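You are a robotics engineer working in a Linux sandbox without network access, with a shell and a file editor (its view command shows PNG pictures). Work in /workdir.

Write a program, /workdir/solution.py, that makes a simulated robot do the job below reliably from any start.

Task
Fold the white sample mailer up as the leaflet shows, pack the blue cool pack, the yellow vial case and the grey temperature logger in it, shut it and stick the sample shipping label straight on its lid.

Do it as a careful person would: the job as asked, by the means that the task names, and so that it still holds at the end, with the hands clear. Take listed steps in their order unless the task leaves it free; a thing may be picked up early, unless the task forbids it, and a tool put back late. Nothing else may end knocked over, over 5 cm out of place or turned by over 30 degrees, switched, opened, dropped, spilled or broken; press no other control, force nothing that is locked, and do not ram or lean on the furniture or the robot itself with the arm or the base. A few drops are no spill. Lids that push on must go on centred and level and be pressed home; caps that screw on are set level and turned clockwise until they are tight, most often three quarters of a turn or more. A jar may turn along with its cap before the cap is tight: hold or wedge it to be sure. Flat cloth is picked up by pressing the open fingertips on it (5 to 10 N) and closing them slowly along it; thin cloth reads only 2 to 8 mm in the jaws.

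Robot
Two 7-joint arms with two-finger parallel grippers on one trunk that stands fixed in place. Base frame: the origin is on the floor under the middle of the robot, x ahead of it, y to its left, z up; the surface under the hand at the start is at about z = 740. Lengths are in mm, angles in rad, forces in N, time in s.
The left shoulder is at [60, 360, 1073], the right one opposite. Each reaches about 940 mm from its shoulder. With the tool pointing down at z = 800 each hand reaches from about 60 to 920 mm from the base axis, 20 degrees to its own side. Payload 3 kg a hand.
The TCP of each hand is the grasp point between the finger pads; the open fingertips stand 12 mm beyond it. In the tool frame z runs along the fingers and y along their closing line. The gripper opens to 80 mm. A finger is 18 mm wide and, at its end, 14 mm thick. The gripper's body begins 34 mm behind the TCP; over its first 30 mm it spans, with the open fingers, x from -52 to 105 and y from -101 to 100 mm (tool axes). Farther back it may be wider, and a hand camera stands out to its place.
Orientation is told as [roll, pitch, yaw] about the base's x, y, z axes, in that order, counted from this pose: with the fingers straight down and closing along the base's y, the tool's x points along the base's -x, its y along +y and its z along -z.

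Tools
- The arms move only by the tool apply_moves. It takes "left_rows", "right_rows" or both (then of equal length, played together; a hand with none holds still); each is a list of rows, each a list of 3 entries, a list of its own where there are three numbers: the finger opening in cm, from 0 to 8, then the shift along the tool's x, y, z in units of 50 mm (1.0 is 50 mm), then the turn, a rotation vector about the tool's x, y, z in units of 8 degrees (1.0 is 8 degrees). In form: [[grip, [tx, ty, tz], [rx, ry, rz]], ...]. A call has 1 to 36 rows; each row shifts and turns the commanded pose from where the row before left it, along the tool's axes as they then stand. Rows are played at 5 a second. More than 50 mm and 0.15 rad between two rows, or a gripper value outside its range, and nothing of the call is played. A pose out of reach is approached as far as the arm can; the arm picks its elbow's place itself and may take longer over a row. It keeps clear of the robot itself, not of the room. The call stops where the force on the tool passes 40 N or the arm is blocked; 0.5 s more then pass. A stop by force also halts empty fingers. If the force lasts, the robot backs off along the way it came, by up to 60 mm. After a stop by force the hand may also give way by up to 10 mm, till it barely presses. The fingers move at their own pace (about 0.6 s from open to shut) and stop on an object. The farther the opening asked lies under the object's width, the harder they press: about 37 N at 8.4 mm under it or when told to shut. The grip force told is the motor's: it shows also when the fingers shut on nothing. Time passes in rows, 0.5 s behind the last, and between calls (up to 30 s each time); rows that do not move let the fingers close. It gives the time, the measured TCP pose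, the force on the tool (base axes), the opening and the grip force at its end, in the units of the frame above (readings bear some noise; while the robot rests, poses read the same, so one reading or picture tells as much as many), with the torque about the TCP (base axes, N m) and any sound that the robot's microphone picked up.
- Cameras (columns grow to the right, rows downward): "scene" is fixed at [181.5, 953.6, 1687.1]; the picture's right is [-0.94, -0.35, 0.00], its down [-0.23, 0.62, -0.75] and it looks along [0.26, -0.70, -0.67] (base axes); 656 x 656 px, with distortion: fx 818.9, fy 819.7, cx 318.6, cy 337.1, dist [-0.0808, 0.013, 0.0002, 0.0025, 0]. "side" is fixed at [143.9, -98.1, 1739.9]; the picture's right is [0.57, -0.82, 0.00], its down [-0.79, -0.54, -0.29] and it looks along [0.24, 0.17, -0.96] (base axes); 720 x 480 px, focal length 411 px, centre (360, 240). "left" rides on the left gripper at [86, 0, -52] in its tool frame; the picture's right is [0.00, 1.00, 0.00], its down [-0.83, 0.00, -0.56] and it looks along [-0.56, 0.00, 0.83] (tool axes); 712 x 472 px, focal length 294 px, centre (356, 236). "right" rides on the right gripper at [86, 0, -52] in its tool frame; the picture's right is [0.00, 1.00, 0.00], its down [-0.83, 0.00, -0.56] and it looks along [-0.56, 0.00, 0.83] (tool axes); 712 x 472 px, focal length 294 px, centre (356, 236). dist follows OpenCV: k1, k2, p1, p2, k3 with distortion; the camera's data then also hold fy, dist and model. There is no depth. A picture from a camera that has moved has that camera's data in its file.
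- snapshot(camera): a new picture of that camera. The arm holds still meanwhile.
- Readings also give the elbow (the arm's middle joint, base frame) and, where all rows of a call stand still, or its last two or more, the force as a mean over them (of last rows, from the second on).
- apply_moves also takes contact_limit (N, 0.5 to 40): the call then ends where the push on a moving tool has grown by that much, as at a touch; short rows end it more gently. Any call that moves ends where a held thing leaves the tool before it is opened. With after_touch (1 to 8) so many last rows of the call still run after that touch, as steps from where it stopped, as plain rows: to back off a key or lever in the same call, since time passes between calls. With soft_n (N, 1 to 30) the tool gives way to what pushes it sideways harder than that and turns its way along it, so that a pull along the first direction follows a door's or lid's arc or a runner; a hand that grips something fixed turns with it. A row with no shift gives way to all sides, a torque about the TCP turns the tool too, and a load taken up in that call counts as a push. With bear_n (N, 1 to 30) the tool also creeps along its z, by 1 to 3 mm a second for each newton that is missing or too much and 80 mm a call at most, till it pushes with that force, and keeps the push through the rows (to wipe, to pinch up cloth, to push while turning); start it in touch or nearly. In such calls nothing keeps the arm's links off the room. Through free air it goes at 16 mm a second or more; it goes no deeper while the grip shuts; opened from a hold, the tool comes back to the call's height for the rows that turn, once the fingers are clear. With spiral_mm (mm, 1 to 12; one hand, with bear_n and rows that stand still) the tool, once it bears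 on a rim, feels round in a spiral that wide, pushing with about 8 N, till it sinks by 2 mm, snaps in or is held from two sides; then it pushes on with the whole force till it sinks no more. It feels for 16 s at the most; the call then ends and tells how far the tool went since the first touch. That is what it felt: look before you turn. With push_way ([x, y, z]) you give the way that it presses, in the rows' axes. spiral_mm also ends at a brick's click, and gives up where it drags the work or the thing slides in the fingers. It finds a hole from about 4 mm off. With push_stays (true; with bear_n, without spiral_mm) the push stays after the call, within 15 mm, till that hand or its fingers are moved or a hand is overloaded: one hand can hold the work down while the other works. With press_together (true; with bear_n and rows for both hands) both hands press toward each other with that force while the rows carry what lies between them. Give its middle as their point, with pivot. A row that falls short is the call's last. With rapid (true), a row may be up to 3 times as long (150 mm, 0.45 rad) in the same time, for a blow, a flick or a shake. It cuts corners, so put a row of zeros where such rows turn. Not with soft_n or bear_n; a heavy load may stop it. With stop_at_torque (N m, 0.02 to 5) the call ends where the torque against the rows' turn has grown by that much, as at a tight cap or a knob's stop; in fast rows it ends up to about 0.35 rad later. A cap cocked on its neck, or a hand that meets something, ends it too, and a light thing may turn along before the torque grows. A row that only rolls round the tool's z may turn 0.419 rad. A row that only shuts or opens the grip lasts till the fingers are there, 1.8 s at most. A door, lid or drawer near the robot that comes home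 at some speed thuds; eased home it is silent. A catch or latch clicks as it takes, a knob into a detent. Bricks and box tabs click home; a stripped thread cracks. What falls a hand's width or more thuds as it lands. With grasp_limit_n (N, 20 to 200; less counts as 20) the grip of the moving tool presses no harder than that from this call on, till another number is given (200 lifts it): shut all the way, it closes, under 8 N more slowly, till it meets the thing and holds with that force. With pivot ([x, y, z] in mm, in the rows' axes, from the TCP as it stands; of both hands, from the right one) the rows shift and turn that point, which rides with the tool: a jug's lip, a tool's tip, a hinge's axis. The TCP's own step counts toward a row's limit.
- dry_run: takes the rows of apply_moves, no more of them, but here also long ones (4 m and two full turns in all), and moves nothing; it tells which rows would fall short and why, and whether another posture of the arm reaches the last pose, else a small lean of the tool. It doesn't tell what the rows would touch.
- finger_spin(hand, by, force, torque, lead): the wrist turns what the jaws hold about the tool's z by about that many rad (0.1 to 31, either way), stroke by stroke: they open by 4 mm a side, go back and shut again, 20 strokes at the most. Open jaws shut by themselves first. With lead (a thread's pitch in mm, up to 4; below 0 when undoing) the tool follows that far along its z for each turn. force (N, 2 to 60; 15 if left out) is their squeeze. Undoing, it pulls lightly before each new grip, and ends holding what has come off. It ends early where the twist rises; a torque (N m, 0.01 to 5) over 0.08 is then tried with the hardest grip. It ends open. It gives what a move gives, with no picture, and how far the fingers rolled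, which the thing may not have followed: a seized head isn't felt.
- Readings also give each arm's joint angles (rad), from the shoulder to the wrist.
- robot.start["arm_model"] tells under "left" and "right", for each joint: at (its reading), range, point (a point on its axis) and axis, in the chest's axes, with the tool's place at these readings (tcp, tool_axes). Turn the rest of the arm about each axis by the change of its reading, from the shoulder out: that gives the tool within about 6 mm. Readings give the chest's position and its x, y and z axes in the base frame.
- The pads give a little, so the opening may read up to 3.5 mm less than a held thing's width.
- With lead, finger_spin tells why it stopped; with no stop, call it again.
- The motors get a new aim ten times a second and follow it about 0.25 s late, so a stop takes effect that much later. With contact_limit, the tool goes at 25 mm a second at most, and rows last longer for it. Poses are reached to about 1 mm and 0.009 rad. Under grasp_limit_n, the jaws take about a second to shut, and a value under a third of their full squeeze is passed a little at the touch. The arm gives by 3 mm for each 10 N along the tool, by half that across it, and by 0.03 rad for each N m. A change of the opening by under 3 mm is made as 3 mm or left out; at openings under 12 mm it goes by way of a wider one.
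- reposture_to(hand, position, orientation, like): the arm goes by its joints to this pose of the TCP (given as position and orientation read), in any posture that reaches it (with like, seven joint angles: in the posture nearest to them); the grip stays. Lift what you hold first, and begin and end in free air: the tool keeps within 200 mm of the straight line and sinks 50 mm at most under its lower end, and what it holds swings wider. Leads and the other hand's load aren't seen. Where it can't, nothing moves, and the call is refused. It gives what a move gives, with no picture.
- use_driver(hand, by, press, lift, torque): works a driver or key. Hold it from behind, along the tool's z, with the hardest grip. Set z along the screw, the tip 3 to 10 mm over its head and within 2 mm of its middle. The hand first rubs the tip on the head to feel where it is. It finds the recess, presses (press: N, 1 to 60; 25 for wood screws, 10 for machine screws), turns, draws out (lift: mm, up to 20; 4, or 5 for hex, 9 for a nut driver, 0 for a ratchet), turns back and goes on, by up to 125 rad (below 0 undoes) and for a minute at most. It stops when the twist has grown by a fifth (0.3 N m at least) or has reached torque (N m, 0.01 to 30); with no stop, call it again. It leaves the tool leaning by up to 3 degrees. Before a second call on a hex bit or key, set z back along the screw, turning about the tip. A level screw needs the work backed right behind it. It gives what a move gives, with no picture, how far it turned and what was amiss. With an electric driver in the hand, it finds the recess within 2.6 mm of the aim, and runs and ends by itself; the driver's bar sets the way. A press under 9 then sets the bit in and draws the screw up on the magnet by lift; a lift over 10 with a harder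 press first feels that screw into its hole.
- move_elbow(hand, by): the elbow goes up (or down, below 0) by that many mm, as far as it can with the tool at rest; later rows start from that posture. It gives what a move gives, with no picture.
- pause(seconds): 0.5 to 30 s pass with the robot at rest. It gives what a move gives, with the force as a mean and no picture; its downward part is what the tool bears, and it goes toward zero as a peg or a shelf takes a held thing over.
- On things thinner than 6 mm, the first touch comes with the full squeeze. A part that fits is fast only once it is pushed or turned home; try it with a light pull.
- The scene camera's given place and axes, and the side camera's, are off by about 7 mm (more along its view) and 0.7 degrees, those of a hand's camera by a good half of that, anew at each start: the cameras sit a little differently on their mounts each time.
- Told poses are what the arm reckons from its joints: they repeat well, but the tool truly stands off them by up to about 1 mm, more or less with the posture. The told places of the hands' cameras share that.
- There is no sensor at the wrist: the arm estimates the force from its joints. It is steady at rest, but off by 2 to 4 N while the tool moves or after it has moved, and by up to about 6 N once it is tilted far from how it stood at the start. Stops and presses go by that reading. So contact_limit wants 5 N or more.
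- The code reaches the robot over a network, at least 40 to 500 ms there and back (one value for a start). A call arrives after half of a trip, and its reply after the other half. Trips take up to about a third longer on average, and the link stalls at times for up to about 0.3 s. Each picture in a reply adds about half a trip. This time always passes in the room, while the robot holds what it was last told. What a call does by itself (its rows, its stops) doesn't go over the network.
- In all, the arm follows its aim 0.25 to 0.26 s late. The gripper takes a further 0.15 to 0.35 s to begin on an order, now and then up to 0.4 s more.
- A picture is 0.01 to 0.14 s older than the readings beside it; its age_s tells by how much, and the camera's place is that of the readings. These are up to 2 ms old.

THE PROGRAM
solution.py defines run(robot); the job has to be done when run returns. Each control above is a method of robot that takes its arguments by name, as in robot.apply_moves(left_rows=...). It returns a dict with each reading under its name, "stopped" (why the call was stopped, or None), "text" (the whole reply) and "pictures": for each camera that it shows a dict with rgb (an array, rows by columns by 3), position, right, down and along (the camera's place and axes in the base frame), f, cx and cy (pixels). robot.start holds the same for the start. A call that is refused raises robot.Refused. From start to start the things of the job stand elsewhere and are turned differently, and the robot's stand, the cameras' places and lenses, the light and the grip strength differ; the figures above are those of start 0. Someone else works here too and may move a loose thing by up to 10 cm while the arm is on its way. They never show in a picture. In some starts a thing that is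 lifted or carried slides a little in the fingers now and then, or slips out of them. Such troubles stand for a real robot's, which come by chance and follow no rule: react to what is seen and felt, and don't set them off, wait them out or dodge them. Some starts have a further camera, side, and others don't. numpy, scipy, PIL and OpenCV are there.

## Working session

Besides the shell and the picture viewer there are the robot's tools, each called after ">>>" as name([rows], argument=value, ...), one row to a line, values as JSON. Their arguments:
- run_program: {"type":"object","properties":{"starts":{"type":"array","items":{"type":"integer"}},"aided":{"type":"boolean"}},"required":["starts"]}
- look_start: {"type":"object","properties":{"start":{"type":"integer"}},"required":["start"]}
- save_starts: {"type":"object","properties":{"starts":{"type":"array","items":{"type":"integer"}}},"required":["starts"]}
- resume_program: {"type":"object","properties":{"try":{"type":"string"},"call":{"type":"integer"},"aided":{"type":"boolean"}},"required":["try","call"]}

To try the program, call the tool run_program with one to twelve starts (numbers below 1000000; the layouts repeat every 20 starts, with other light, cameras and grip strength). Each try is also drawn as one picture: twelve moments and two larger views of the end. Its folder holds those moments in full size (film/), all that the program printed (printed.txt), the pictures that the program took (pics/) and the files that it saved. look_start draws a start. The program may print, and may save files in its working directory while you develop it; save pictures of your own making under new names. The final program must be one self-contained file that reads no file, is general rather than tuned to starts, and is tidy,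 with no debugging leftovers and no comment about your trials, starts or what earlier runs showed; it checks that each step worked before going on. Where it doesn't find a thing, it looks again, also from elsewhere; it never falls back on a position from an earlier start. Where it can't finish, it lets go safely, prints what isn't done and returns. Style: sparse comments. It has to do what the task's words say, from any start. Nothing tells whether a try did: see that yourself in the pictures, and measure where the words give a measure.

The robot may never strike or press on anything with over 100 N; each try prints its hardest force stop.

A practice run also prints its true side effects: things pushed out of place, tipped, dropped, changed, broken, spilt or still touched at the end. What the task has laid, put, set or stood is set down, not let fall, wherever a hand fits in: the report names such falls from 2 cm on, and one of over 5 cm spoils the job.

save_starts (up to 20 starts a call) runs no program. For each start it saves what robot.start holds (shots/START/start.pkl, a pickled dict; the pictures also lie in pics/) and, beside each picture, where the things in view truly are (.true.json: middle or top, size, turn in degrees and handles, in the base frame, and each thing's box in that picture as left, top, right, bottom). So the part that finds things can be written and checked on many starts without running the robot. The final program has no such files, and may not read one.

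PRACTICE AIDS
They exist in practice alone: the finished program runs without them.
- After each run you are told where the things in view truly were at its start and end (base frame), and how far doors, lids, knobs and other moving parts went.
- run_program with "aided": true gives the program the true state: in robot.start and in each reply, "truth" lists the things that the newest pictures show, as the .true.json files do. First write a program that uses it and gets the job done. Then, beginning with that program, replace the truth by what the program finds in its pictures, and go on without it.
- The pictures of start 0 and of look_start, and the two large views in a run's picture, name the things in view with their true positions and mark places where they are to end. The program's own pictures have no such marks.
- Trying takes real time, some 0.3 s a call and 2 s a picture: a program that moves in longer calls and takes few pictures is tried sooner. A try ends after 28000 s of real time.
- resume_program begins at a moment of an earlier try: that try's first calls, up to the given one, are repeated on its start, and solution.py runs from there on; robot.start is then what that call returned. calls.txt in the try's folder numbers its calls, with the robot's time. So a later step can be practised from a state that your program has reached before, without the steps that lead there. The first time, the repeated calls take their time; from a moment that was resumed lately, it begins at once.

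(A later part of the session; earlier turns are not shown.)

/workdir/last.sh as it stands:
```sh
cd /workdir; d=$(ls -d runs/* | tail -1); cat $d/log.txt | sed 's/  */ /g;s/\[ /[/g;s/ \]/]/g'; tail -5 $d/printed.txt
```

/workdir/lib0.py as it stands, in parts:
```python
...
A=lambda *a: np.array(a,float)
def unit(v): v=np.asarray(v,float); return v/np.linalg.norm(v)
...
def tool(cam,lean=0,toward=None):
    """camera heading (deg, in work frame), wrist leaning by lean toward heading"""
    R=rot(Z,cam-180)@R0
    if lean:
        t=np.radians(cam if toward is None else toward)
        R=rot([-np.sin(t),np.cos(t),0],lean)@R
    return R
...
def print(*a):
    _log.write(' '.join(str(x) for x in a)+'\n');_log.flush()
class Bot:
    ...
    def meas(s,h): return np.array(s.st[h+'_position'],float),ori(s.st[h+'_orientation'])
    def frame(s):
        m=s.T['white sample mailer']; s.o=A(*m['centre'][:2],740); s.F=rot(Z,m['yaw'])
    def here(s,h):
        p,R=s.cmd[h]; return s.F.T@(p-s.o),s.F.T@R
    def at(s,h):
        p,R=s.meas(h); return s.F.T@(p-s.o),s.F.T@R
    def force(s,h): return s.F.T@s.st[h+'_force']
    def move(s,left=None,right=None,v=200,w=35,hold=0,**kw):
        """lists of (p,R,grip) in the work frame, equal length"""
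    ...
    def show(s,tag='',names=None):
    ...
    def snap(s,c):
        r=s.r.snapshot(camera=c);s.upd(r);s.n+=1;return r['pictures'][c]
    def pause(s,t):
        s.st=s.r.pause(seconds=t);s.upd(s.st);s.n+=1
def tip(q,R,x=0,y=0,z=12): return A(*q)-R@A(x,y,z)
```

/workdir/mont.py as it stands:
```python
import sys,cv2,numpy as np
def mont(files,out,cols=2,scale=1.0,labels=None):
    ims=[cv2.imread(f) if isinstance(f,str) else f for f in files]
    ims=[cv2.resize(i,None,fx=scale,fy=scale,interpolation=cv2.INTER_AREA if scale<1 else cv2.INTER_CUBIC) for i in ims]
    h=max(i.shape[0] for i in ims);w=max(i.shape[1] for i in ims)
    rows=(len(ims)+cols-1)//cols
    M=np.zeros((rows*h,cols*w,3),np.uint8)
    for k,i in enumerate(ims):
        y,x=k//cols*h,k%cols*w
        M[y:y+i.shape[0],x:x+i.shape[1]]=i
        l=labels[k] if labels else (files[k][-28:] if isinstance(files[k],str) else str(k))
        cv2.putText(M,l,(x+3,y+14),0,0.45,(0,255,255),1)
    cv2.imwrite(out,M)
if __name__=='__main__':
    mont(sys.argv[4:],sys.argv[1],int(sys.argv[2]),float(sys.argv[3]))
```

>>> run_program(starts=[17], aided=true)

```text
start 17: the program ran to its end; ended at 48 s after 30 calls; force stops 0; side effects: wm box is still touched; picture: runs/008_start17/film.png
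truly, at the start (base frame, mm): white sample mailer middle [437.0, 33.0, 741.0], turned -90.0 degrees; blue cool pack middle [693.0, 344.0, 748.0], turned 105.0 degrees; white sample mailer inside top [441.0, 33.0, 743.0], turned -90.0 degrees; yellow vial case middle [604.0, 224.0, 749.0], turned 27.0 degrees; grey temperature logger middle [412.0, -343.0, 748.0], turned 36.0 degrees; sample shipping label middle [666.0, -287.0, 815.0], turned -73.0 degrees; white sample mailer right inner wall middle [437.0, -153.0, 741.0], turned to 0.0 degrees (shut 90.0, open 0.0); white sample mailer right wall top middle [437.0, -121.0, 741.0], turned to 0.0 degrees (shut 90.0, open 0.0); white sample mailer right back ear middle [521.0, -82.0, 741.0], turned to 0.0 degrees (shut 90.0, open 0.0); white sample mailer right outer wall middle [437.0, -89.0, 741.0], turned to -0.0 degrees (shut 90.0, open 0.0); white sample mailer right lid wing middle [608.0, -70.0, 741.0], turned to 0.0 degrees (shut 90.0, open 0.0); label feeder middle [707.0, -274.0, 777.0], turned -73.0 degrees; white sample mailer left back ear middle [522.0, 148.0, 741.0], turned to 0.0 degrees (shut 90.0, open 0.0); white sample mailer left inner wall middle [438.0, 220.0, 741.0], turned to 0.0 degrees (shut 90.0, open 0.0); white sample mailer left wall top middle [438.0, 188.0, 741.0], turned to 0.0 degrees (shut 90.0, open 0.0); white sample mailer left outer wall middle [437.0, 156.0, 741.0], turned to -0.0 degrees (shut 90.0, open 0.0)
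truly, at the end (base frame, mm): white sample mailer middle [438.0, 33.0, 741.0], turned -90.0 degrees; blue cool pack middle [693.0, 344.0, 748.0], turned 105.0 degrees; white sample mailer inside top [442.0, 33.0, 743.0], turned -90.0 degrees; yellow vial case middle [604.0, 224.0, 749.0], turned 27.0 degrees; grey temperature logger middle [412.0, -343.0, 748.0], turned 36.0 degrees; sample shipping label middle [666.0, -287.0, 815.0], turned -73.0 degrees; white sample mailer front wall middle [353.0, 33.0, 742.0], turned to 0.0 degrees (shut 90.0, open 0.0); white sample mailer back wall middle [524.0, 33.0, 741.0], turned to 0.0 degrees (shut 90.0, open 0.0); white sample mailer right outer wall middle [438.0, -89.0, 741.0], turned to 0.0 degrees (shut 90.0, open 0.0); white sample mailer left outer wall middle [438.0, 156.0, 742.0], turned to 0.0 degrees (shut 90.0, open 0.0); white sample mailer right front ear middle [354.0, -81.0, 742.0], turned to 0.0 degrees (shut 90.0, open 0.0); white sample mailer right back ear middle [522.0, -82.0, 742.0], turned to 0.0 degrees (shut 90.0, open 0.0); white sample mailer left front ear middle [354.0, 148.0, 742.0], turned to 0.0 degrees (shut 90.0, open 0.0); white sample mailer left back ear middle [522.0, 148.0, 742.0], turned to 0.0 degrees (shut 90.0, open 0.0); white sample mailer right wall top middle [438.0, -122.0, 742.0], turned to 0.4 degrees (shut 90.0, open 0.0); white sample mailer left wall top middle [438.0, 188.0, 742.0], turned to -0.0 degrees (shut 90.0, open 0.0)
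truly, parts that move: white sample mailer right inner wall turns from 90 (shut) to 0 (open) degrees: 0 at the start, 0 to 6.2 on the way, 0.6 at the end; white sample mailer right wall top turns from 90 (shut) to 0 (open) degrees: 0 at the start, 0 to 6.7 on the way, 0.4 at the end; white sample mailer right back ear turns from 90 (shut) to 0 (open) degrees: 0 at the start, 0 to 0 on the way, 0 at the end; white sample mailer right outer wall turns from 90 (shut) to 0 (open) degrees: -0 at the start, -0 to 5.5 on the way, 0 at the end; white sample mailer right lid wing turns from 90 (shut) to 0 (open) degrees: 0 at the start, 0 to 0 on the way, 0 at the end; white sample mailer left back ear turns from 90 (shut) to 0 (open) degrees: 0 at the start, 0 to 0 on the way, 0 at the end; white sample mailer left inner wall turns from 90 (shut) to 0 (open) degrees: 0 at the start, 0 to 0 on the way, 0 at the end; white sample mailer left wall top turns from 90 (shut) to 0 (open) degrees: 0 at the start, 0 to 0 on the way, -0 at the end
```

```bash
cd /workdir; ./last.sh
```

```text
[2 t=4] l[-0.2 -0.2 16.7] e[-0.2 -0.2 -0.3] F[-1.5 -0.5 -2.1] r[239.4 -0.7 59.6] e[-0.6 -0.7 -0.4] F[0.5 0.6 1.1] | box [0. 0. 1.] y-90.0 t0 
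[3 t=6 hold] l[0. 0.2 15.2] e[0. 0. 0.] F[-3.9 -5.9 18.2] | box [0. 0. 1.] y-90.0 t0 
[6 t=11 xface] l[0.1 0.2 15.2] e[0.1 -0. 0.] F[-3.9 -6. 18.2] r[226.4 -0.6 12.2] e[0.4 -0.6 -0.3] F[0.4 0.2 0.8] | box [0. 1. 1.] y-90.0 t0 
[7 t=13 in] l[0.1 0.2 15.2] e[0.1 -0. 0.] F[-3.9 -5.9 18.1] r[222.9 -0.7 12.7] e[1.4 -0.7 0.2] F[3.9 -0.7 -0.3] | box [0. 1. 1.] y-90.0 t0 
[8 t=14 in] l[0.1 0.3 15.2] e[0.1 0.1 0.] F[-4.2 -5.8 18.2] r[222.8 -0.7 12.7] e[2.3 -0.7 0.2] F[7.3 -1.9 0.7] | box [0. 1. 1.] y-90.0 t0 
[9 t=15 1] l[0.1 0.3 15.2] e[0.1 0.1 0.] F[-4. -5.8 18.2] r[222.8 -0.7 12.7] e[2.3 -0.7 -0.8] F[7.4 -1.9 0.8] | box [0. 1. 1.] y-90.0 t0 
[10 t=16 2] l[0. 0.3 15.2] e[0. 0.1 0.] F[-4.3 -5.8 18.1] r[222.7 -0.6 13.8] e[2.2 -0.6 -0.7] F[6.2 -0.7 -0.2] | box [0. 1. 1.] y-90.0 t0 
[11 t=18 4] l[0. 0.3 15.2] e[0. 0.1 0.] F[-4.1 -5.9 18.2] r[222.7 -0.6 15.4] e[2.3 -0.6 -1.1] F[6.7 -0.5 -0.8] | box [0. 1. 1.] y-90.0 t0 row=1
[12 t=20 8] l[0. 0.3 15.2] e[0. 0.1 0.] F[-4. -5.9 18.1] r[219.8 -0.1 20.7] e[-0.4 -0.1 0.2] F[0.5 -0.8 -2.1] | box [0. 1. 1.] y-90.0 t0 riw=1 rwt=1
[13 t=21 14] l[0. 0.3 15.2] e[0. 0.1 0.] F[-4. -5.8 18.1] r[219.2 -0. 26.4] e[-0.3 -0. -0.1] F[0.9 -0.1 -0.2] | box [0. 1. 1.] y-90.0 t0 riw=1 rwt=1
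[14 t=24 22] l[0. 0.3 15.2] e[0. 0.1 0.] F[-3.9 -5.6 18.1] r[218. -0.1 34.6] e[-0.1 -0.1 0.1] F[-0.2 0.6 -1.5] | box [0. 1. 1.] y-90.0 t0 riw=1 rwt=1
[15 t=25 off] l[0. 0.4 15.2] e[0. 0.2 0.] F[-4. -5.8 18.2] r[244.1 -0.8 39.7] e[0.1 -0.8 -0.3] F[1.1 -0.4 -1.4] | box [0. 1. 1.] y-90.0 t0 riw=1 rwt=1
[18 t=31 outer] l[0.1 -0.6 15.2] e[0.1 0.2 0.] F[-3.8 -5.6 17.8] r[231.6 -0.2 12.3] e[0.6 -0.2 -0.2] F[0.4 -2.4 0.5] | box [0. 0. 1.] y-90.0 t0 riw=1 rwt=1
[19 t=33 in] l[0.1 -0.6 15.2] e[0.1 0.2 0.] F[-4. -5.4 18.2] r[227.1 -0.8 12.3] e[0.6 -0.8 -0.2] F[4.5 -1.7 0.2] | box [0. 0. 1.] y-90.0 t0 riw=1 rwt=1
[20 t=34 in] l[0.1 -0.6 15.2] e[0.1 0.2 0.] F[-3.9 -5.7 18.1] r[227. -0.8 12.3] e[1.5 -0.8 -0.2] F[6.7 -1.6 0.2] | box [0. 0. 1.] y-90.0 t0 riw=1 rwt=1
[21 t=35 in] l[0.1 -0.6 15.2] e[0.1 0.2 0.] F[-4.1 -5.5 18.1] r[226.7 -0.7 12.3] e[2.2 -0.7 -0.2] F[10.2 -2.4 0.8] | box [0. 0. 1.] y-90.0 t0 riw=1 rwt=1
[22 t=36 1] l[-0. -0.5 15.2] e[0. 0.3 0.] F[-4.2 -5.4 18.2] r[226.7 -0.7 12.3] e[2.2 -0.7 -1.2] F[10.1 -2.3 0.8] | box [0. 0. 1.] y-90.0 t0 riw=1 rwt=1
[23 t=38 2] l[-0. -0.5 15.2] e[0. 0.3 0.] F[-4.1 -5.7 18.2] r[226.8 -0.7 14.2] e[2.3 -0.7 -0.3] F[9.3 0.7 0.] | box [0. 0. 1.] y-90.0 t0 riw=1 rwt=1
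[24 t=39 4] l[-0. -0.5 15.2] e[0. 0.3 0.] F[-4. -5.7 18.2] r[226.6 -0.7 16.] e[2.2 -0.7 -0.5] F[9.9 1. 0.3] | box [0. 0. 1.] y-90.0 t0 riw=2 row=1 rwt=2
[25 t=41 8] l[-0. -0.5 15.2] e[0. 0.3 0.] F[-4.2 -5.5 18.2] r[225.9 -0.5 19.6] e[1.7 -0.5 -0.9] F[6.2 -1. 0.2] | box [0. 0. 1.] y-90.0 t0 riw=2 row=3 rwt=2
[26 t=43 14] l[-0. -0.5 15.2] e[0. 0.3 0.] F[-4.2 -5.5 18.1] r[224.9 -0.5 25.8] e[1.4 -0.5 -0.7] F[6.2 -2. -0.1] | box [0. 0. 1.] y-90.0 t0 riw=3 row=4 rwt=4
[27 t=45 22] l[-0. -0.5 15.2] e[0. 0.3 0.] F[-4.2 -5.3 18.1] r[223.2 -0.5 34.4] e[1.1 -0.5 -0.1] F[6.9 -0. -1.5] | box [0. 0. 1.] y-90.0 t0 riw=6 row=6 rwt=7
[28 t=46 off] l[-0. -0.4 15.2] e[0. 0.4 0.] F[-4.1 -5.2 18.1] r[248.4 -0.5 39.9] e[-0.6 -0.5 -0.1] F[-0.4 0.2 -0.2] | box [0. 0. 1.] y-90.0 t0 
```

```bash
cd /workdir; cat > e1.py <<'E'
def run(robot):
    b=Bot(robot);b.o=A(0,0,740)
    # left camera looks horizontally toward -y
    RL=tool(90,56)
    for cam in (180,270):
        b.move(left=(A(480,120,260),RL,80),right=(A(480,-170,130),tool(cam),30));b.show()
        b.snap('left');print(b.meas('right'))
    b.move(left=(A(480,300,300),tool(180),80),right=(A(420,-230,100),tool(180),0))
    for g,lean,tw in [(0,0,0),(0,10,0),(0,20,0),(0,35,0),(0,50,0),(0,10,180),(0,20,180),(0,8,90),(0,16,90),(0,22,90),(0,8,270),(0,16,270),(80,0,0),(80,8,90),(80,16,90)]:
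        R=tool(90,lean,90+180+tw)
        b.move(right=(A(420,-250,45),R,g))
        z=max(-(R@A(x,y,12))[2] for x in(-9,9) for y in(-14-g/2,14+g/2))
        b.move(right=(A(420,-250,z+2),R,g),v=100)
        b.move(right=(A(420,-250,z-3),R,g),v=20,hold=3)
        p,Q=b.at('right');print(g,lean,tw,'z %.1f box %.1f'%(p[2],z),'down',(Q.T@-Z).round(3).tolist(),b.force('right'))
        b.move(right=(A(420,-250,45),R,g))
E
cat lib0.py e1.py > solution.py
```

```text
(no output)
```

>>> run_program(starts=[17], aided=true)

```text
start 17: the program ran to its end; ended at 88 s after 65 calls; force stops 3, the hardest at 44 N; side effects: none; picture: runs/009_start17/film.png
truly, at the start (base frame, mm): white sample mailer middle [437.0, 33.0, 741.0], turned -90.0 degrees; blue cool pack middle [693.0, 344.0, 748.0], turned 105.0 degrees; white sample mailer inside top [441.0, 33.0, 743.0], turned -90.0 degrees; yellow vial case middle [604.0, 224.0, 749.0], turned 27.0 degrees; grey temperature logger middle [412.0, -343.0, 748.0], turned 36.0 degrees; sample shipping label middle [666.0, -287.0, 815.0], turned -73.0 degrees; white sample mailer right inner wall middle [437.0, -153.0, 741.0], turned to 0.0 degrees (shut 90.0, open 0.0); white sample mailer right wall top middle [437.0, -121.0, 741.0], turned to 0.0 degrees (shut 90.0, open 0.0); white sample mailer right back ear middle [521.0, -82.0, 741.0], turned to 0.0 degrees (shut 90.0, open 0.0); white sample mailer right outer wall middle [437.0, -89.0, 741.0], turned to -0.0 degrees (shut 90.0, open 0.0); white sample mailer right lid wing middle [608.0, -70.0, 741.0], turned to 0.0 degrees (shut 90.0, open 0.0); label feeder middle [707.0, -274.0, 777.0], turned -73.0 degrees; white sample mailer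 left back ear middle [522.0, 148.0, 741.0], turned to 0.0 degrees (shut 90.0, open 0.0); white sample mailer left inner wall middle [438.0, 220.0, 741.0], turned to 0.0 degrees (shut 90.0, open 0.0); white sample mailer left wall top middle [438.0, 188.0, 741.0], turned to 0.0 degrees (shut 90.0, open 0.0); white sample mailer left outer wall middle [437.0, 156.0, 741.0], turned to -0.0 degrees (shut 90.0, open 0.0)
truly, at the end (base frame, mm): white sample mailer middle [437.0, 33.0, 741.0], turned -90.0 degrees; blue cool pack middle [693.0, 344.0, 748.0], turned 105.0 degrees; white sample mailer inside top [441.0, 33.0, 743.0], turned -90.0 degrees; yellow vial case middle [604.0, 224.0, 749.0], turned 27.0 degrees; grey temperature logger middle [411.0, -349.0, 748.0], turned 35.0 degrees; sample shipping label middle [666.0, -287.0, 815.0], turned -73.0 degrees; white sample mailer right inner wall middle [437.0, -153.0, 741.0], turned to 0.0 degrees (shut 90.0, open 0.0); white sample mailer right wall top middle [437.0, -121.0, 741.0], turned to 0.0 degrees (shut 90.0, open 0.0); white sample mailer right outer wall middle [437.0, -89.0, 741.0], turned to -0.0 degrees (shut 90.0, open 0.0); white sample mailer right front ear middle [353.0, -81.0, 741.0], turned to -0.0 degrees (shut 90.0, open 0.0); white sample mailer right back ear middle [521.0, -82.0, 741.0], turned to 0.0 degrees (shut 90.0, open 0.0); white sample mailer right lid wing middle [608.0, -70.0, 741.0], turned to 0.0 degrees (shut 90.0, open 0.0); white sample mailer front wall middle [352.0, 34.0, 741.0], turned to -0.0 degrees (shut 90.0, open 0.0); label feeder middle [707.0, -274.0, 777.0], turned -73.0 degrees; white sample mailer back wall middle [523.0, 33.0, 741.0], turned to -0.0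 degrees (shut 90.0, open 0.0); white sample mailer left inner wall middle [438.0, 220.0, 741.0], turned to 0.0 degrees (shut 90.0, open 0.0)
truly, parts that move: white sample mailer right inner wall turns from 90 (shut) to 0 (open) degrees: 0 at the start, 0 to 0 on the way, 0 at the end; white sample mailer right wall top turns from 90 (shut) to 0 (open) degrees: 0 at the start, 0 to 0 on the way, 0 at the end; white sample mailer right back ear turns from 90 (shut) to 0 (open) degrees: 0 at the start, 0 to 0 on the way, 0 at the end; white sample mailer right outer wall turns from 90 (shut) to 0 (open) degrees: -0 at the start, -0 to -0 on the way, -0 at the end; white sample mailer right lid wing turns from 90 (shut) to 0 (open) degrees: 0 at the start, 0 to 0 on the way, 0 at the end; white sample mailer left back ear turns from 90 (shut) to 0 (open) degrees: 0 at the start, 0 to 0 on the way, 0 at the end; white sample mailer left inner wall turns from 90 (shut) to 0 (open) degrees: 0 at the start, 0 to 0 on the way, 0 at the end; white sample mailer left wall top turns from 90 (shut) to 0 (open) degrees: 0 at the start, 0 to 0 on the way, 0 at the end
```

```bash
cd /workdir; ./last.sh; cd $(ls -d runs/* | tail -1)/pics;  python3 /workdir/mont.py /workdir/v/a.png 2 1.2 $(ls *left.png | tail -2)
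```

```text
[1 t=4] l[480.3 119.9 260.9] e[0.3 -0.1 0.9] F[2.7 1.5 -1.6] r[480.2 -169.7 130.4] e[0.2 0.3 0.4] F[-0.8 -0.2 0.3] | box [437. 33. 1.] y-90.0 t0 
(array([480.2, -169.7, 870.4]), array([[-1., 0., 0.],
 [0., 1., 0.],
 [0., 0., -1.]]))
[3 t=7] l[480.4 120.2 260.6] e[0.4 0.2 0.6] F[2.3 1.5 -2.3] r[480.8 -170.1 130.5] e[0.8 -0.1 0.5] F[-0.7 -1.3 0.5] | box [437. 33. 1.] y-90.0 t0 
(array([480.8, -170.1, 870.5]), array([[0., -1., -0.],
 [-1., -0., -0.],
 [0., 0., -1.]]))
0 0 0 z 12.3 box 12.0 down [0.0, 0.002, 1.0] [-1.5 -1.5 5.4]
0 10 0 z 13.6 box 13.4 down [-0.167, 0.002, 0.986] [-2.4 -0.7 5.1]
 ! ['stopped in row 3 (right hand): the force on the tool passed its limit at 40 N (the readings are from after the stop); the commanded pose is now the measured one']
0 20 0 z 14.8 box 14.4 down [-0.337, -0.0, 0.941] [0.5 -2.3 0.3]
0 35 0 z 15.0 box 15.0 down [-0.572, -0.002, 0.82] [-2.4 -1.3 12.7]
 ! ['stopped in row 2 (right hand): the force on the tool passed its limit at 40 N (the readings are from after the stop); the commanded pose is now the measured one']
 ! ['stopped in row 5 (right hand): the force on the tool passed its limit at 44 N (the readings are from after the stop); the commanded pose is now the measured one']
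0 50 0 z 21.6 box 14.6 down [-0.715, -0.003, 0.699] [-0.6 0.7 -1.4]
0 10 180 z 13.7 box 13.4 down [0.155, -0.002, 0.988] [-1.3 -3.9 9.6]
0 20 180 z 14.6 box 14.4 down [0.324, -0.009, 0.946] [-2.5 -1. 10.1]
0 8 90 z 14.0 box 13.8 down [-0.014, 0.126, 0.992] [-3.1 -1.8 10.2]
0 16 90 z 15.6 box 15.4 down [-0.014, 0.262, 0.965] [-3.9 -2.4 10.2]
0 22 90 z 16.6 box 16.4 down [-0.012, 0.368, 0.93] [-3.5 -1.9 10.1]
0 8 270 z 14.2 box 13.8 down [-0.011, -0.146, 0.989] [-1. 0.8 13.4]
0 16 270 z 15.8 box 15.4 down [-0.012, -0.28, 0.96] [0.3 -3. 8.1]
80 0 0 z 12.5 box 12.0 down [-0.014, 0.0, 1.0] [-0.3 -0.9 11.1]
80 8 90 z 18.9 box 19.4 down [-0.016, 0.126, 0.992] [-1.7 -1.3 5.]
 ! ['right hand out of reach, approached as far as the arm can: row 1 (row 1: joint 5, 6 at its end (1 is at the shoulder); short by 2.0 mm and 0.087 rad)']
80 16 90 z 21.9 box 26.4 down [-0.021, 0.119, 0.993] [-0.7 -1.9 -0.3]
```

View /workdir/v/a.png

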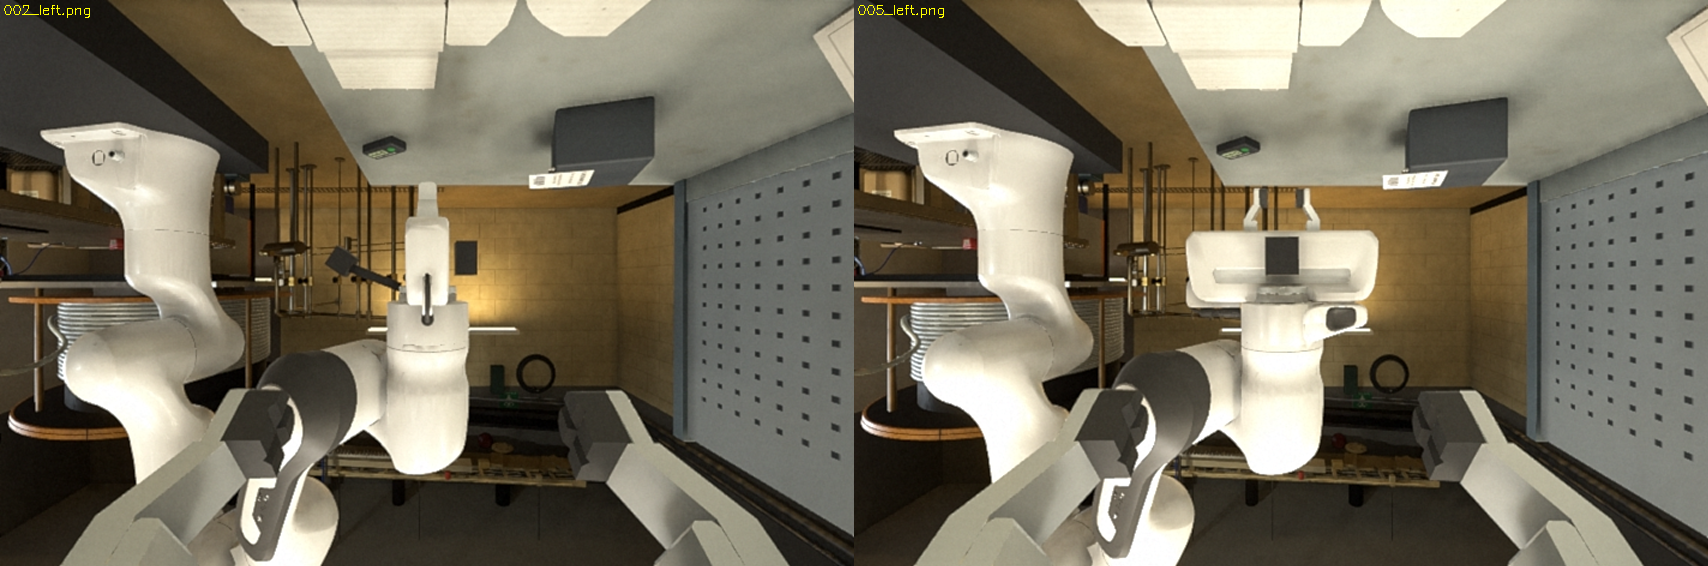

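```bash
cd /workdir; python3 - <<'E'
import json,cv2,numpy as np
def rect(f,o,ax,s=2.4):
    cam=json.load(open(f.replace('.png','.json')));im=cv2.imread(f)
    U=(-160,160);V=(-30,290)
    u,v=np.meshgrid(np.arange(U[0],U[1],1/s),np.arange(V[1],V[0],-1/s))
    P=np.array(o)+u[...,None]*np.array(ax)+v[...,None]*np.array([0,0,1.])-cam['position']
    d=P@cam['along'];x=cam['cx']+cam['f']*(P@cam['right'])/d;y=cam['cy']+cam['f']*(P@cam['down'])/d
    o=cv2.remap(im,(x-.5).astype('f4'),(y-.5).astype('f4'),cv2.INTER_CUBIC)
    for k in range(U[0],U[1],20):
        cv2.line(o,(int((k-U[0])*s),0),(int((k-U[0])*s),8),(0,0,255));cv2.putText(o,str(k),(int((k-U[0])*s)-10,20),0,0.35,(0,0,255))
        for j in range(-20,V[1],20): cv2.circle(o,(int((k-U[0])*s),int((V[1]-j)*s)),1,(0,0,255),-1)
    for k in range(-20,V[1],20):
        cv2.putText(o,str(k),(10,int((V[1]-k)*s)+4),0,0.35,(0,0,255))
    return o
d='runs/009_start17/pics/'
cv2.imwrite('v/a.png',np.hstack([rect(d+'002_left.png',[480.2,-169.7,870.4],[-1,0,0]),rect(d+'005_left.png',[480.8,-170.1,870.5],[-1,0,0])]))
E
```

```text
(no output)
```

View /workdir/v/a.png

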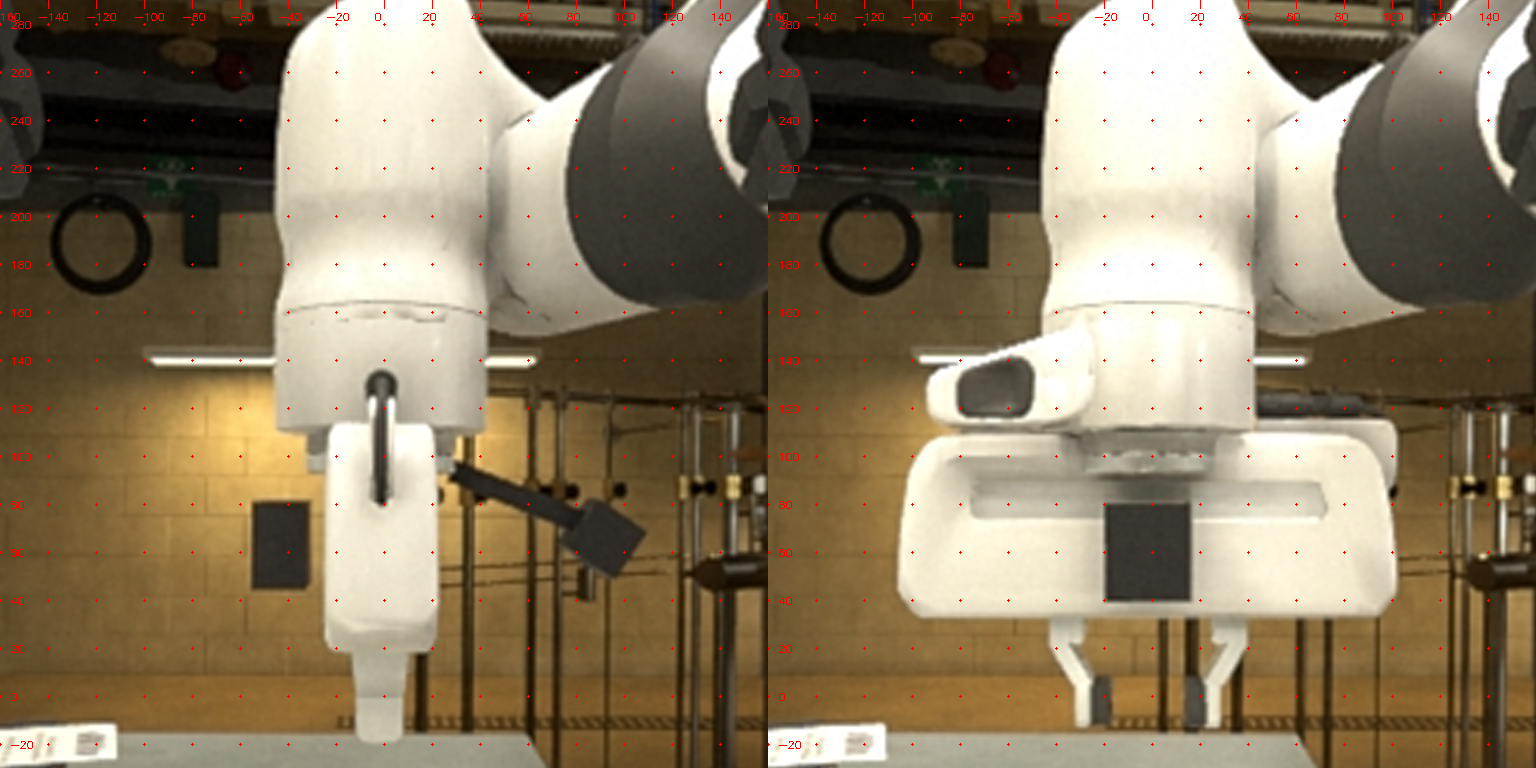

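```bash
cd /workdir; cat >> lib0.py <<'E'
def drag(b,du,dv):
    RL=tool(180)
    b.move(left=(A(0,0,120),RL,60),right=(A(250,0,220),tool(0),60))
    b.move(left=(A(0,0,17),RL));b.move(left=(A(0,0,11),RL),v=20)
    b.move(left=(A(du,dv,11),RL),v=60);b.move(left=(A(du,dv,60),RL),v=100);b.snap('side');b.frame();b.show('dragged')
def hold(b,h,q,R,g,n=20):
    z=max(-(R@A(x,y,12.3))[2] for x in(-9,9) for y in(-14-g/2,14+g/2))
    b.move(**{h:[(A(*q,z+45),R,g),(A(*q,z+4),R,g)]})
    b.move(**{h:(None,)},hold=4,bear_n=n,push_stays=True,push_way=list(R.T@b.F.T@-Z));b.show('hold')
E
cat > e1.py <<'E'
def run(robot):
    b=Bot(robot);b.frame();drag(b,0,70)
    RL=tool(180,15)
    hold(b,'left',(-50,0),RL,60)
    R=tool(0,5,-90);s=np.sign((R.T@-Y)[1])
    P=lambda v,z:tip((55,v,z),R,y=s*40,z=12.3)
    b.move(right=[(P(-125,60),R,80),(P(-120,1.2),R,80)]);b.snap('right');b.show()
    b.move(right=(P(-110.5,1.2),R),v=20,hold=2);b.show()
    for a in (3,6,10,15,25,35,45,55):
        t=np.radians(a);b.move(right=(P(-56.5-54*np.cos(t),1.2+54*np.sin(t)),R),v=20,hold=1);b.show(a)
    b.move(right=[(P(-125,45),R),(P(-125,80),R)],v=80);b.show('rel')
    b.move(left=(A(-50,0,80),RL));b.snap('left');b.frame()
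    hold(b,'left',(-185,0),tool(180),60,25)
    R=tool(-90);P=lambda v,z:tip((-20,v,z),R,x=-9,z=12.3)
    b.move(right=[(P(-125,80),R,0),(P(-125,10),R,0)]);b.show()
    def arc(a0,a1):
        w=[]
        for a in np.linspace(a0,a1,int(abs(a1-a0)/10)+2):
            t=np.radians(a)
            if a<90: w.append((P(-56.5-57*np.cos(t)-1.5*np.sin(t),max(8,57*np.sin(t)-15)),R))
            else: w.append((P(-56.5-42*np.cos(t)-1.5*np.sin(t),1.5+42*np.sin(t)-1.5*np.cos(t)),R))
        return w
    a0=10
    for a,t in ((90,0),(90,10),(120,0),(120,10),(150,0),(160,0),(170,0),(178,0),(178,10)):
        b.move(right=arc(a0,a),v=60,hold=1);b.show(a)
        if t: b.pause(t);b.show('held')
        a0=35 if a<130 else 55
        b.move(right=arc(a,a0),v=60,hold=1);b.show('   rest')
    b.pause(20);b.show();b.snap('left')
E
cat lib0.py e1.py > solution.py
```

```text
(no output)
```

>>> run_program(starts=[17], aided=true)

```text
start 17: the program ran to its end; ended at 147 s after 48 calls; force stops 2, the hardest at 40 N; side effects: wm box left inner is still touched; picture: runs/010_start17/film.png
truly, at the start (base frame, mm): white sample mailer middle [437.0, 33.0, 741.0], turned -90.0 degrees; blue cool pack middle [693.0, 344.0, 748.0], turned 105.0 degrees; white sample mailer inside top [441.0, 33.0, 743.0], turned -90.0 degrees; yellow vial case middle [604.0, 224.0, 749.0], turned 27.0 degrees; grey temperature logger middle [412.0, -343.0, 748.0], turned 36.0 degrees; sample shipping label middle [666.0, -287.0, 815.0], turned -73.0 degrees; white sample mailer right inner wall middle [437.0, -153.0, 741.0], turned to 0.0 degrees (shut 90.0, open 0.0); white sample mailer right wall top middle [437.0, -121.0, 741.0], turned to 0.0 degrees (shut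 90.0, open 0.0); white sample mailer right back ear middle [521.0, -82.0, 741.0], turned to 0.0 degrees (shut 90.0, open 0.0); white sample mailer right outer wall middle [437.0, -89.0, 741.0], turned to -0.0 degrees (shut 90.0, open 0.0); white sample mailer right lid wing middle [608.0, -70.0, 741.0], turned to 0.0 degrees (shut 90.0, open 0.0); label feeder middle [707.0, -274.0, 777.0], turned -73.0 degrees; white sample mailer left back ear middle [522.0, 148.0, 741.0], turned to 0.0 degrees (shut 90.0, open 0.0); white sample mailer left inner wall middle [438.0, 220.0, 741.0], turned to 0.0 degrees (shut 90.0, open 0.0); white sample mailer left wall top middle [438.0, 188.0, 741.0], turned to 0.0 degrees (shut 90.0, open 0.0); white sample mailer left outer wall middle [437.0, 156.0, 741.0], turned to -0.0 degrees (shut 90.0, open 0.0)
truly, at the end (base frame, mm): white sample mailer middle [444.0, 33.0, 741.0], turned -90.0 degrees; blue cool pack middle [693.0, 344.0, 748.0], turned 105.0 degrees; white sample mailer inside top [448.0, 33.0, 743.0], turned -90.0 degrees; yellow vial case middle [604.0, 224.0, 749.0], turned 27.0 degrees; grey temperature logger middle [412.0, -343.0, 748.0], turned 36.0 degrees; sample shipping label middle [666.0, -287.0, 815.0], turned -73.0 degrees; white sample mailer left inner wall middle [442.0, 220.0, 741.0], turned to 0.2 degrees (shut 90.0, open 0.0); white sample mailer left wall top middle [442.0, 188.0, 741.0], turned to -0.2 degrees (shut 90.0, open 0.0); white sample mailer front wall middle [358.0, 32.0, 742.0], turned to 1.2 degrees (shut 90.0, open 0.0); white sample mailer left outer wall middle [443.0, 156.0, 742.0], turned to 0.0 degrees (shut 90.0, open 0.0); white sample mailer left front ear middle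 [358.0, 147.0, 742.0], turned to 0.0 degrees (shut 90.0, open 0.0); white sample mailer left back ear middle [527.0, 149.0, 741.0], turned to -0.0 degrees (shut 90.0, open 0.0); white sample mailer right front ear middle [360.0, -82.0, 742.0], turned to 0.0 degrees (shut 90.0, open 0.0); white sample mailer right outer wall middle [445.0, -89.0, 742.0], turned to 0.0 degrees (shut 90.0, open 0.0); white sample mailer left lid wing middle [613.0, 138.0, 742.0], turned to 0.0 degrees (shut 90.0, open 0.0); white sample mailer back wall middle [529.0, 34.0, 741.0], turned to -0.0 degrees (shut 90.0, open 0.0)
truly, parts that move: white sample mailer right inner wall turns from 90 (shut) to 0 (open) degrees: 0 at the start, 0 to 0 on the way, -0 at the end; white sample mailer right wall top turns from 90 (shut) to 0 (open) degrees: 0 at the start, 0 to 0 on the way, -0 at the end; white sample mailer right back ear turns from 90 (shut) to 0 (open) degrees: 0 at the start, 0 to 0 on the way, 0 at the end; white sample mailer right outer wall turns from 90 (shut) to 0 (open) degrees: -0 at the start, -0 to -0 on the way, 0 at the end; white sample mailer right lid wing turns from 90 (shut) to 0 (open) degrees: 0 at the start, 0 to 0 on the way, 0 at the end; white sample mailer left back ear turns from 90 (shut) to 0 (open) degrees: 0 at the start, 0 to 0 on the way, -0 at the end; white sample mailer left inner wall turns from 90 (shut) to 0 (open) degrees: 0 at the start, 0 to 0.3 on the way, 0.2 at the end; white sample mailer left wall top turns from 90 (shut) to 0 (open) degrees: 0 at the start, -0.3 to 0 on the way, -0.2 at the end
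```

```bash
cd /workdir; ./last.sh | sed 's/ l\[.*\] r\[/ r[/'
```

```text
 ! ['stopped in row 2 (left hand): the force on the tool passed its limit at 40 N (the readings are from after the stop); the commanded pose is now the measured one']
[6 t=8 dragged] l[0.1 65.3 59.5] e[0.1 -0.7 -0.5] F[-3.6 -1.5 -1.9] | box [0. 0. 1.] y-90.0 t0 
[8 t=12 hold] l[-49.9 -0.1 16.8] e[0. 0. 0.] F[-2.3 -5.3 19.8] | box [0. 0. 1.] y-90.0 t0 
[10 t=14] r[54.6 -82.1 16.6] e[-0.4 -0.9 -0.3] F[0.3 -0.7 -0.9] | box [0. 0. 1.] y-90.0 t0 
[11 t=16] r[54.4 -73. 16.3] e[-0.6 -1.3 -0.6] F[2.3 -3.7 -1.9] | box [0. 2. 1.] y-90.0 t0 
[12 t=17 3] r[54.6 -72.7 19.] e[-0.4 -1. -0.8] F[1.7 -4.4 -2.] | box [0. 2. 1.] y-90.0 t0 fw=2
[13 t=18 6] r[53.8 -71.2 22.4] e[-1.2 0.2 -0.2] F[1.5 -0.4 -2.1] | box [0. 2. 1.] y-90.0 t0 fw=1
[14 t=19 10] r[53.8 -70.8 26.] e[-1.2 0.1 -0.3] F[0.1 -0.5 -1.4] | box [0. 2. 1.] y-90.0 t0 fw=1
[15 t=21 15] r[54.8 -69.8 30.6] e[-0.2 0.1 -0.3] F[1.3 -0.3 -1.4] | box [0. 2. 1.] y-90.0 t0 fw=1
[16 t=22 25] r[54.3 -66.9 39.5] e[-0.7 -0.2 -0.3] F[-0.4 -0.5 -0.6] | box [0. 2. 1.] y-90.0 t0 fw=1
[17 t=24 35] r[54.2 -62.5 47.5] e[-0.8 -0.5 -0.4] F[-0.3 0.7 -0.9] | box [0. 2. 1.] y-90.0 t0 fw=1
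[18 t=25 45] r[54.2 -55.4 54.8] e[-0.8 0.5 -0.3] F[0.9 -1.2 -1.5] | box [0. 2. 1.] y-90.0 t0 fw=1
[19 t=26 55] r[54.3 -48.3 60.7] e[-0.7 0.4 -0.5] F[1.2 -0. -1.4] | box [0. 2. 1.] y-90.0 t0 fw=1
[20 t=28 rel] r[54.2 -86.4 94.5] e[-0.8 -0.2 -1.2] F[2.1 1.4 -1.6] | box [0. 2. 1.] y-90.0 t0 fw=1
 ! ['stopped in row 6 (left hand): the force on the tool passed its limit at 40 N (the readings are from after the stop); the commanded pose is now the measured one']
[24 t=34 hold] l[-185. 0.2 15.2] e[0. 0. 0.] F[-3.1 -7.1 24.4] | box [0. 0. 2.] y-90.0 t0 fw=1
[25 t=38] r[-20.3 -134.3 20.7] e[-0.3 -0.3 -1.6] F[0.2 0.8 -0.9] | box [0. 0. 2.] y-90.0 t0 fw=1
[26 t=41 90] r[-20.2 -67.5 54.9] e[-0.2 -0.5 -0.9] F[1.8 0.3 -0.5] | box [0. 0. 2.] y-90.0 t0 fw=1
[27 t=43 rest] r[-20. -113.9 29.2] e[0. -0.8 -0.8] F[1.1 -0.2 -1.9] | box [0. 0. 2.] y-90.0 t0 fw=1
[28 t=45 90] r[-20.4 -67.9 54.7] e[-0.4 -0.9 -1.1] F[1.5 0.8 -1.] | box [0. 0. 2.] y-90.0 t0 fw=1
[29 t=56 held] r[-20.4 -67.9 54.8] e[-0.4 -0.9 -1.] F[1.5 0.9 -1.] | box [0. 0. 2.] y-90.0 t0 fw=1
[30 t=58 rest] r[-20.4 -114.4 29.2] e[-0.4 -1.3 -0.8] F[0.7 -0.6 -1.5] | box [0. 0. 2.] y-90.0 t0 fw=1
[31 t=61 120] r[-20.3 -47. 49.9] e[-0.3 -1.2 -1.] F[0.6 0.4 -0.5] | box [0. 0. 2.] y-90.0 t0 fw=1
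[32 t=64 rest] r[-20.1 -113.6 28.8] e[-0.1 -0.5 -1.2] F[1.6 -0.5 -1.2] | box [0. 0. 2.] y-90.0 t0 fw=1
[33 t=67 120] r[-20.5 -46.7 49.6] e[-0.5 -0.9 -1.3] F[1.3 -0. 0.] | box [0. 0. 2.] y-90.0 t0 fw=1
[34 t=78 held] r[-20.5 -46.8 49.6] e[-0.5 -1. -1.3] F[1.3 -0. 0.] | box [0. 0. 2.] y-90.0 t0 fw=1
[35 t=81 rest] r[-20.2 -113.7 29.3] e[-0.2 -0.6 -0.7] F[-0.1 -0.9 -0.1] | box [0. 0. 2.] y-90.0 t0 fw=1
[36 t=84 150] r[-19.7 -30.7 34.8] e[0.3 -0.8 -1.3] F[0.6 0.4 -1.7] | box [0. 0. 2.] y-90.0 t0 fw=1
[37 t=87 rest] r[-20.5 -100.1 42.9] e[-0.5 -0.6 -1.1] F[-0.6 -1.2 0.1] | box [0. 0. 2.] y-90.0 t0 fw=1
[38 t=90 160] r[-19.8 -27. 28.5] e[0.2 -0.4 -1.1] F[2.6 -0.3 -0.3] | box [0. 0. 2.] y-90.0 t0 fw=1
[39 t=94 rest] r[-20.2 -99.9 43.6] e[-0.2 -0.4 -0.4] F[-0.8 0.7 -0.8] | box [0. 0. 2.] y-90.0 t0 fw=1
[40 t=97 170] r[-19.9 -25.2 21.4] e[0.1 -0.8 -1.2] F[0.7 1.6 0.2] | box [0. 0. 2.] y-90.0 t0 fw=1
[41 t=101 rest] r[-20. -99.5 43.] e[-0. -0. -1.] F[0.2 -0.4 -0.6] | box [0. 0. 2.] y-90.0 t0 fw=1
[42 t=104 178] r[-20.3 -24. 15.4] e[-0.3 -0.5 -1.4] F[0.5 -0. 0.3] | box [0. 0. 2.] y-90.0 t0 fw=1
[43 t=108 rest] r[-20.2 -100. 42.6] e[-0.2 -0.5 -1.4] F[0.5 1.4 0.1] | box [0. 0. 2.] y-90.0 t0 fw=1
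[44 t=112 178] r[-20.5 -24. 15.5] e[-0.5 -0.5 -1.3] F[1.5 0.3 -0.5] | box [0. 0. 2.] y-90.0 t0 fw=1
[45 t=122 held] r[-20.5 -24.1 15.6] e[-0.5 -0.6 -1.2] F[1.6 0.3 -0.5] | box [0. 0. 2.] y-90.0 t0 fw=1
[46 t=126 rest] r[-20.1 -99.7 42.9] e[-0.1 -0.2 -1.1] F[0.2 0.4 -0.3] | box [0. 0. 2.] y-90.0 t0 fw=1
[47 t=147] r[-20.2 -99.6 43.] e[-0.2 -0.1 -1.] F[0.1 0.4 -0.3] | box [0. 1. 1.] y-90.0 t0 fw=1
```

```bash
cd /workdir; python3 - <<'E'
s=open('lib0.py').read()
s=s[:s.index('def drag')]
s+='''def bear(b,h,way,n,wp=None,hold=3,**kw):
    R=b.here(h)[1]
    return b.move(**{h:wp or (None,)},hold=hold,bear_n=n,push_way=list(R.T@unit(way)),**kw)
def hold(b,h,q,R,g,n=20,**kw):
    z=max(-(R@A(x,y,12.3))[2] for x in(-9,9) for y in(-14-g/2,14+g/2))
    b.move(**{h:[(A(*q,z+45),R,g),(A(*q,z+7),R,g)]})
    bear(b,h,-Z,n,hold=5,push_stays=True);b.show('hold')
def drag(b,du,dv):
    RL=tool(180)
    b.move(left=(A(0,0,120),RL,60),right=(A(250,0,220),tool(0),60))
    hold(b,'left',(0,0),RL,60,8)
    p=b.here('left')[0]
    bear(b,'left',-Z,8,(p+A(du,dv,0),),v=60,hold=0);b.move(left=(A(du,dv,60),RL),v=100);b.snap('side');b.frame();b.show('dragged')
'''
open('lib0.py','w').write(s)
E
cat > e1.py <<'E'
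def run(robot):
    b=Bot(robot);b.frame();drag(b,0,70)
    RL=tool(90,20)
    hold(b,'left',(0,35),RL,80,28)
    for lean,N,vz in ((0,8,10),(3,8,10),(0,12,10),(3,12,10),(3,12,40),(3,16,20)):
        R=tool(-90,lean)
        P=lambda v,z:tip((30,v,z),R,x=9,z=12.3)+A(0,-18,0)
        b.move(right=[(P(-125,40),R,0),(P(-120,5),R,0)]);b.snap('right');b.frame()
        b.move(right=(P(-117,0.5),R),v=15)
        bear(b,'right',Y,N,hold=5);b.show((lean,N,vz))
        for dz in (3,5,10):
            bear(b,'right',Y,N,(b.here('right')[0]+A(0,0,dz),),v=vz,hold=0);b.show(dz)
        ok=b.T['front wall']['now']>10
        b.move(right=(P(-125,25),R),v=50);b.show('rel')
        if ok: break
    if not ok: return
    b.move(left=(A(0,35,80),RL));b.move(left=(A(-185,0,120),tool(180)));b.snap('left');b.frame()
    hold(b,'left',(-185,0),tool(180),60,25)
    R=tool(-90,20);P=lambda v,z:tip((-20,v,z),R,x=-9,z=12.3)
    b.move(right=[(P(-125,40),R,0),(P(-125,7),R,0)]);b.show()
    b.move(right=(P(-105,7),R),v=30);b.show()
    R=tool(-90)
    def arc(a0,a1):
        w=[]
        for a in np.linspace(a0,a1,int(abs(a1-a0)/10)+2):
            t=np.radians(a)
            if a<90: w.append((P(-56.5-57*np.cos(t)-1.5*np.sin(t),max(8,57*np.sin(t)-15)),R))
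            else: w.append((P(-56.5-42*np.cos(t)-1.5*np.sin(t),1.5+42*np.sin(t)-1.5*np.cos(t)),R))
        return w
    a0=30
    for a,t in ((90,0),(90,10),(120,0),(120,10),(150,0),(160,0),(170,0),(178,0),(178,10)):
        b.move(right=arc(a0,a),v=60,hold=1);b.show(a)
        if b.T['front wall']['now']<30: return
        if t: b.pause(t);b.show('held')
        a0=35 if a<130 else 55
        b.move(right=arc(a,a0),v=60,hold=1);b.show('   rest')
    b.pause(20);b.show();b.snap('left')
E
cat lib0.py e1.py > solution.py
```

```text
(no output)
```

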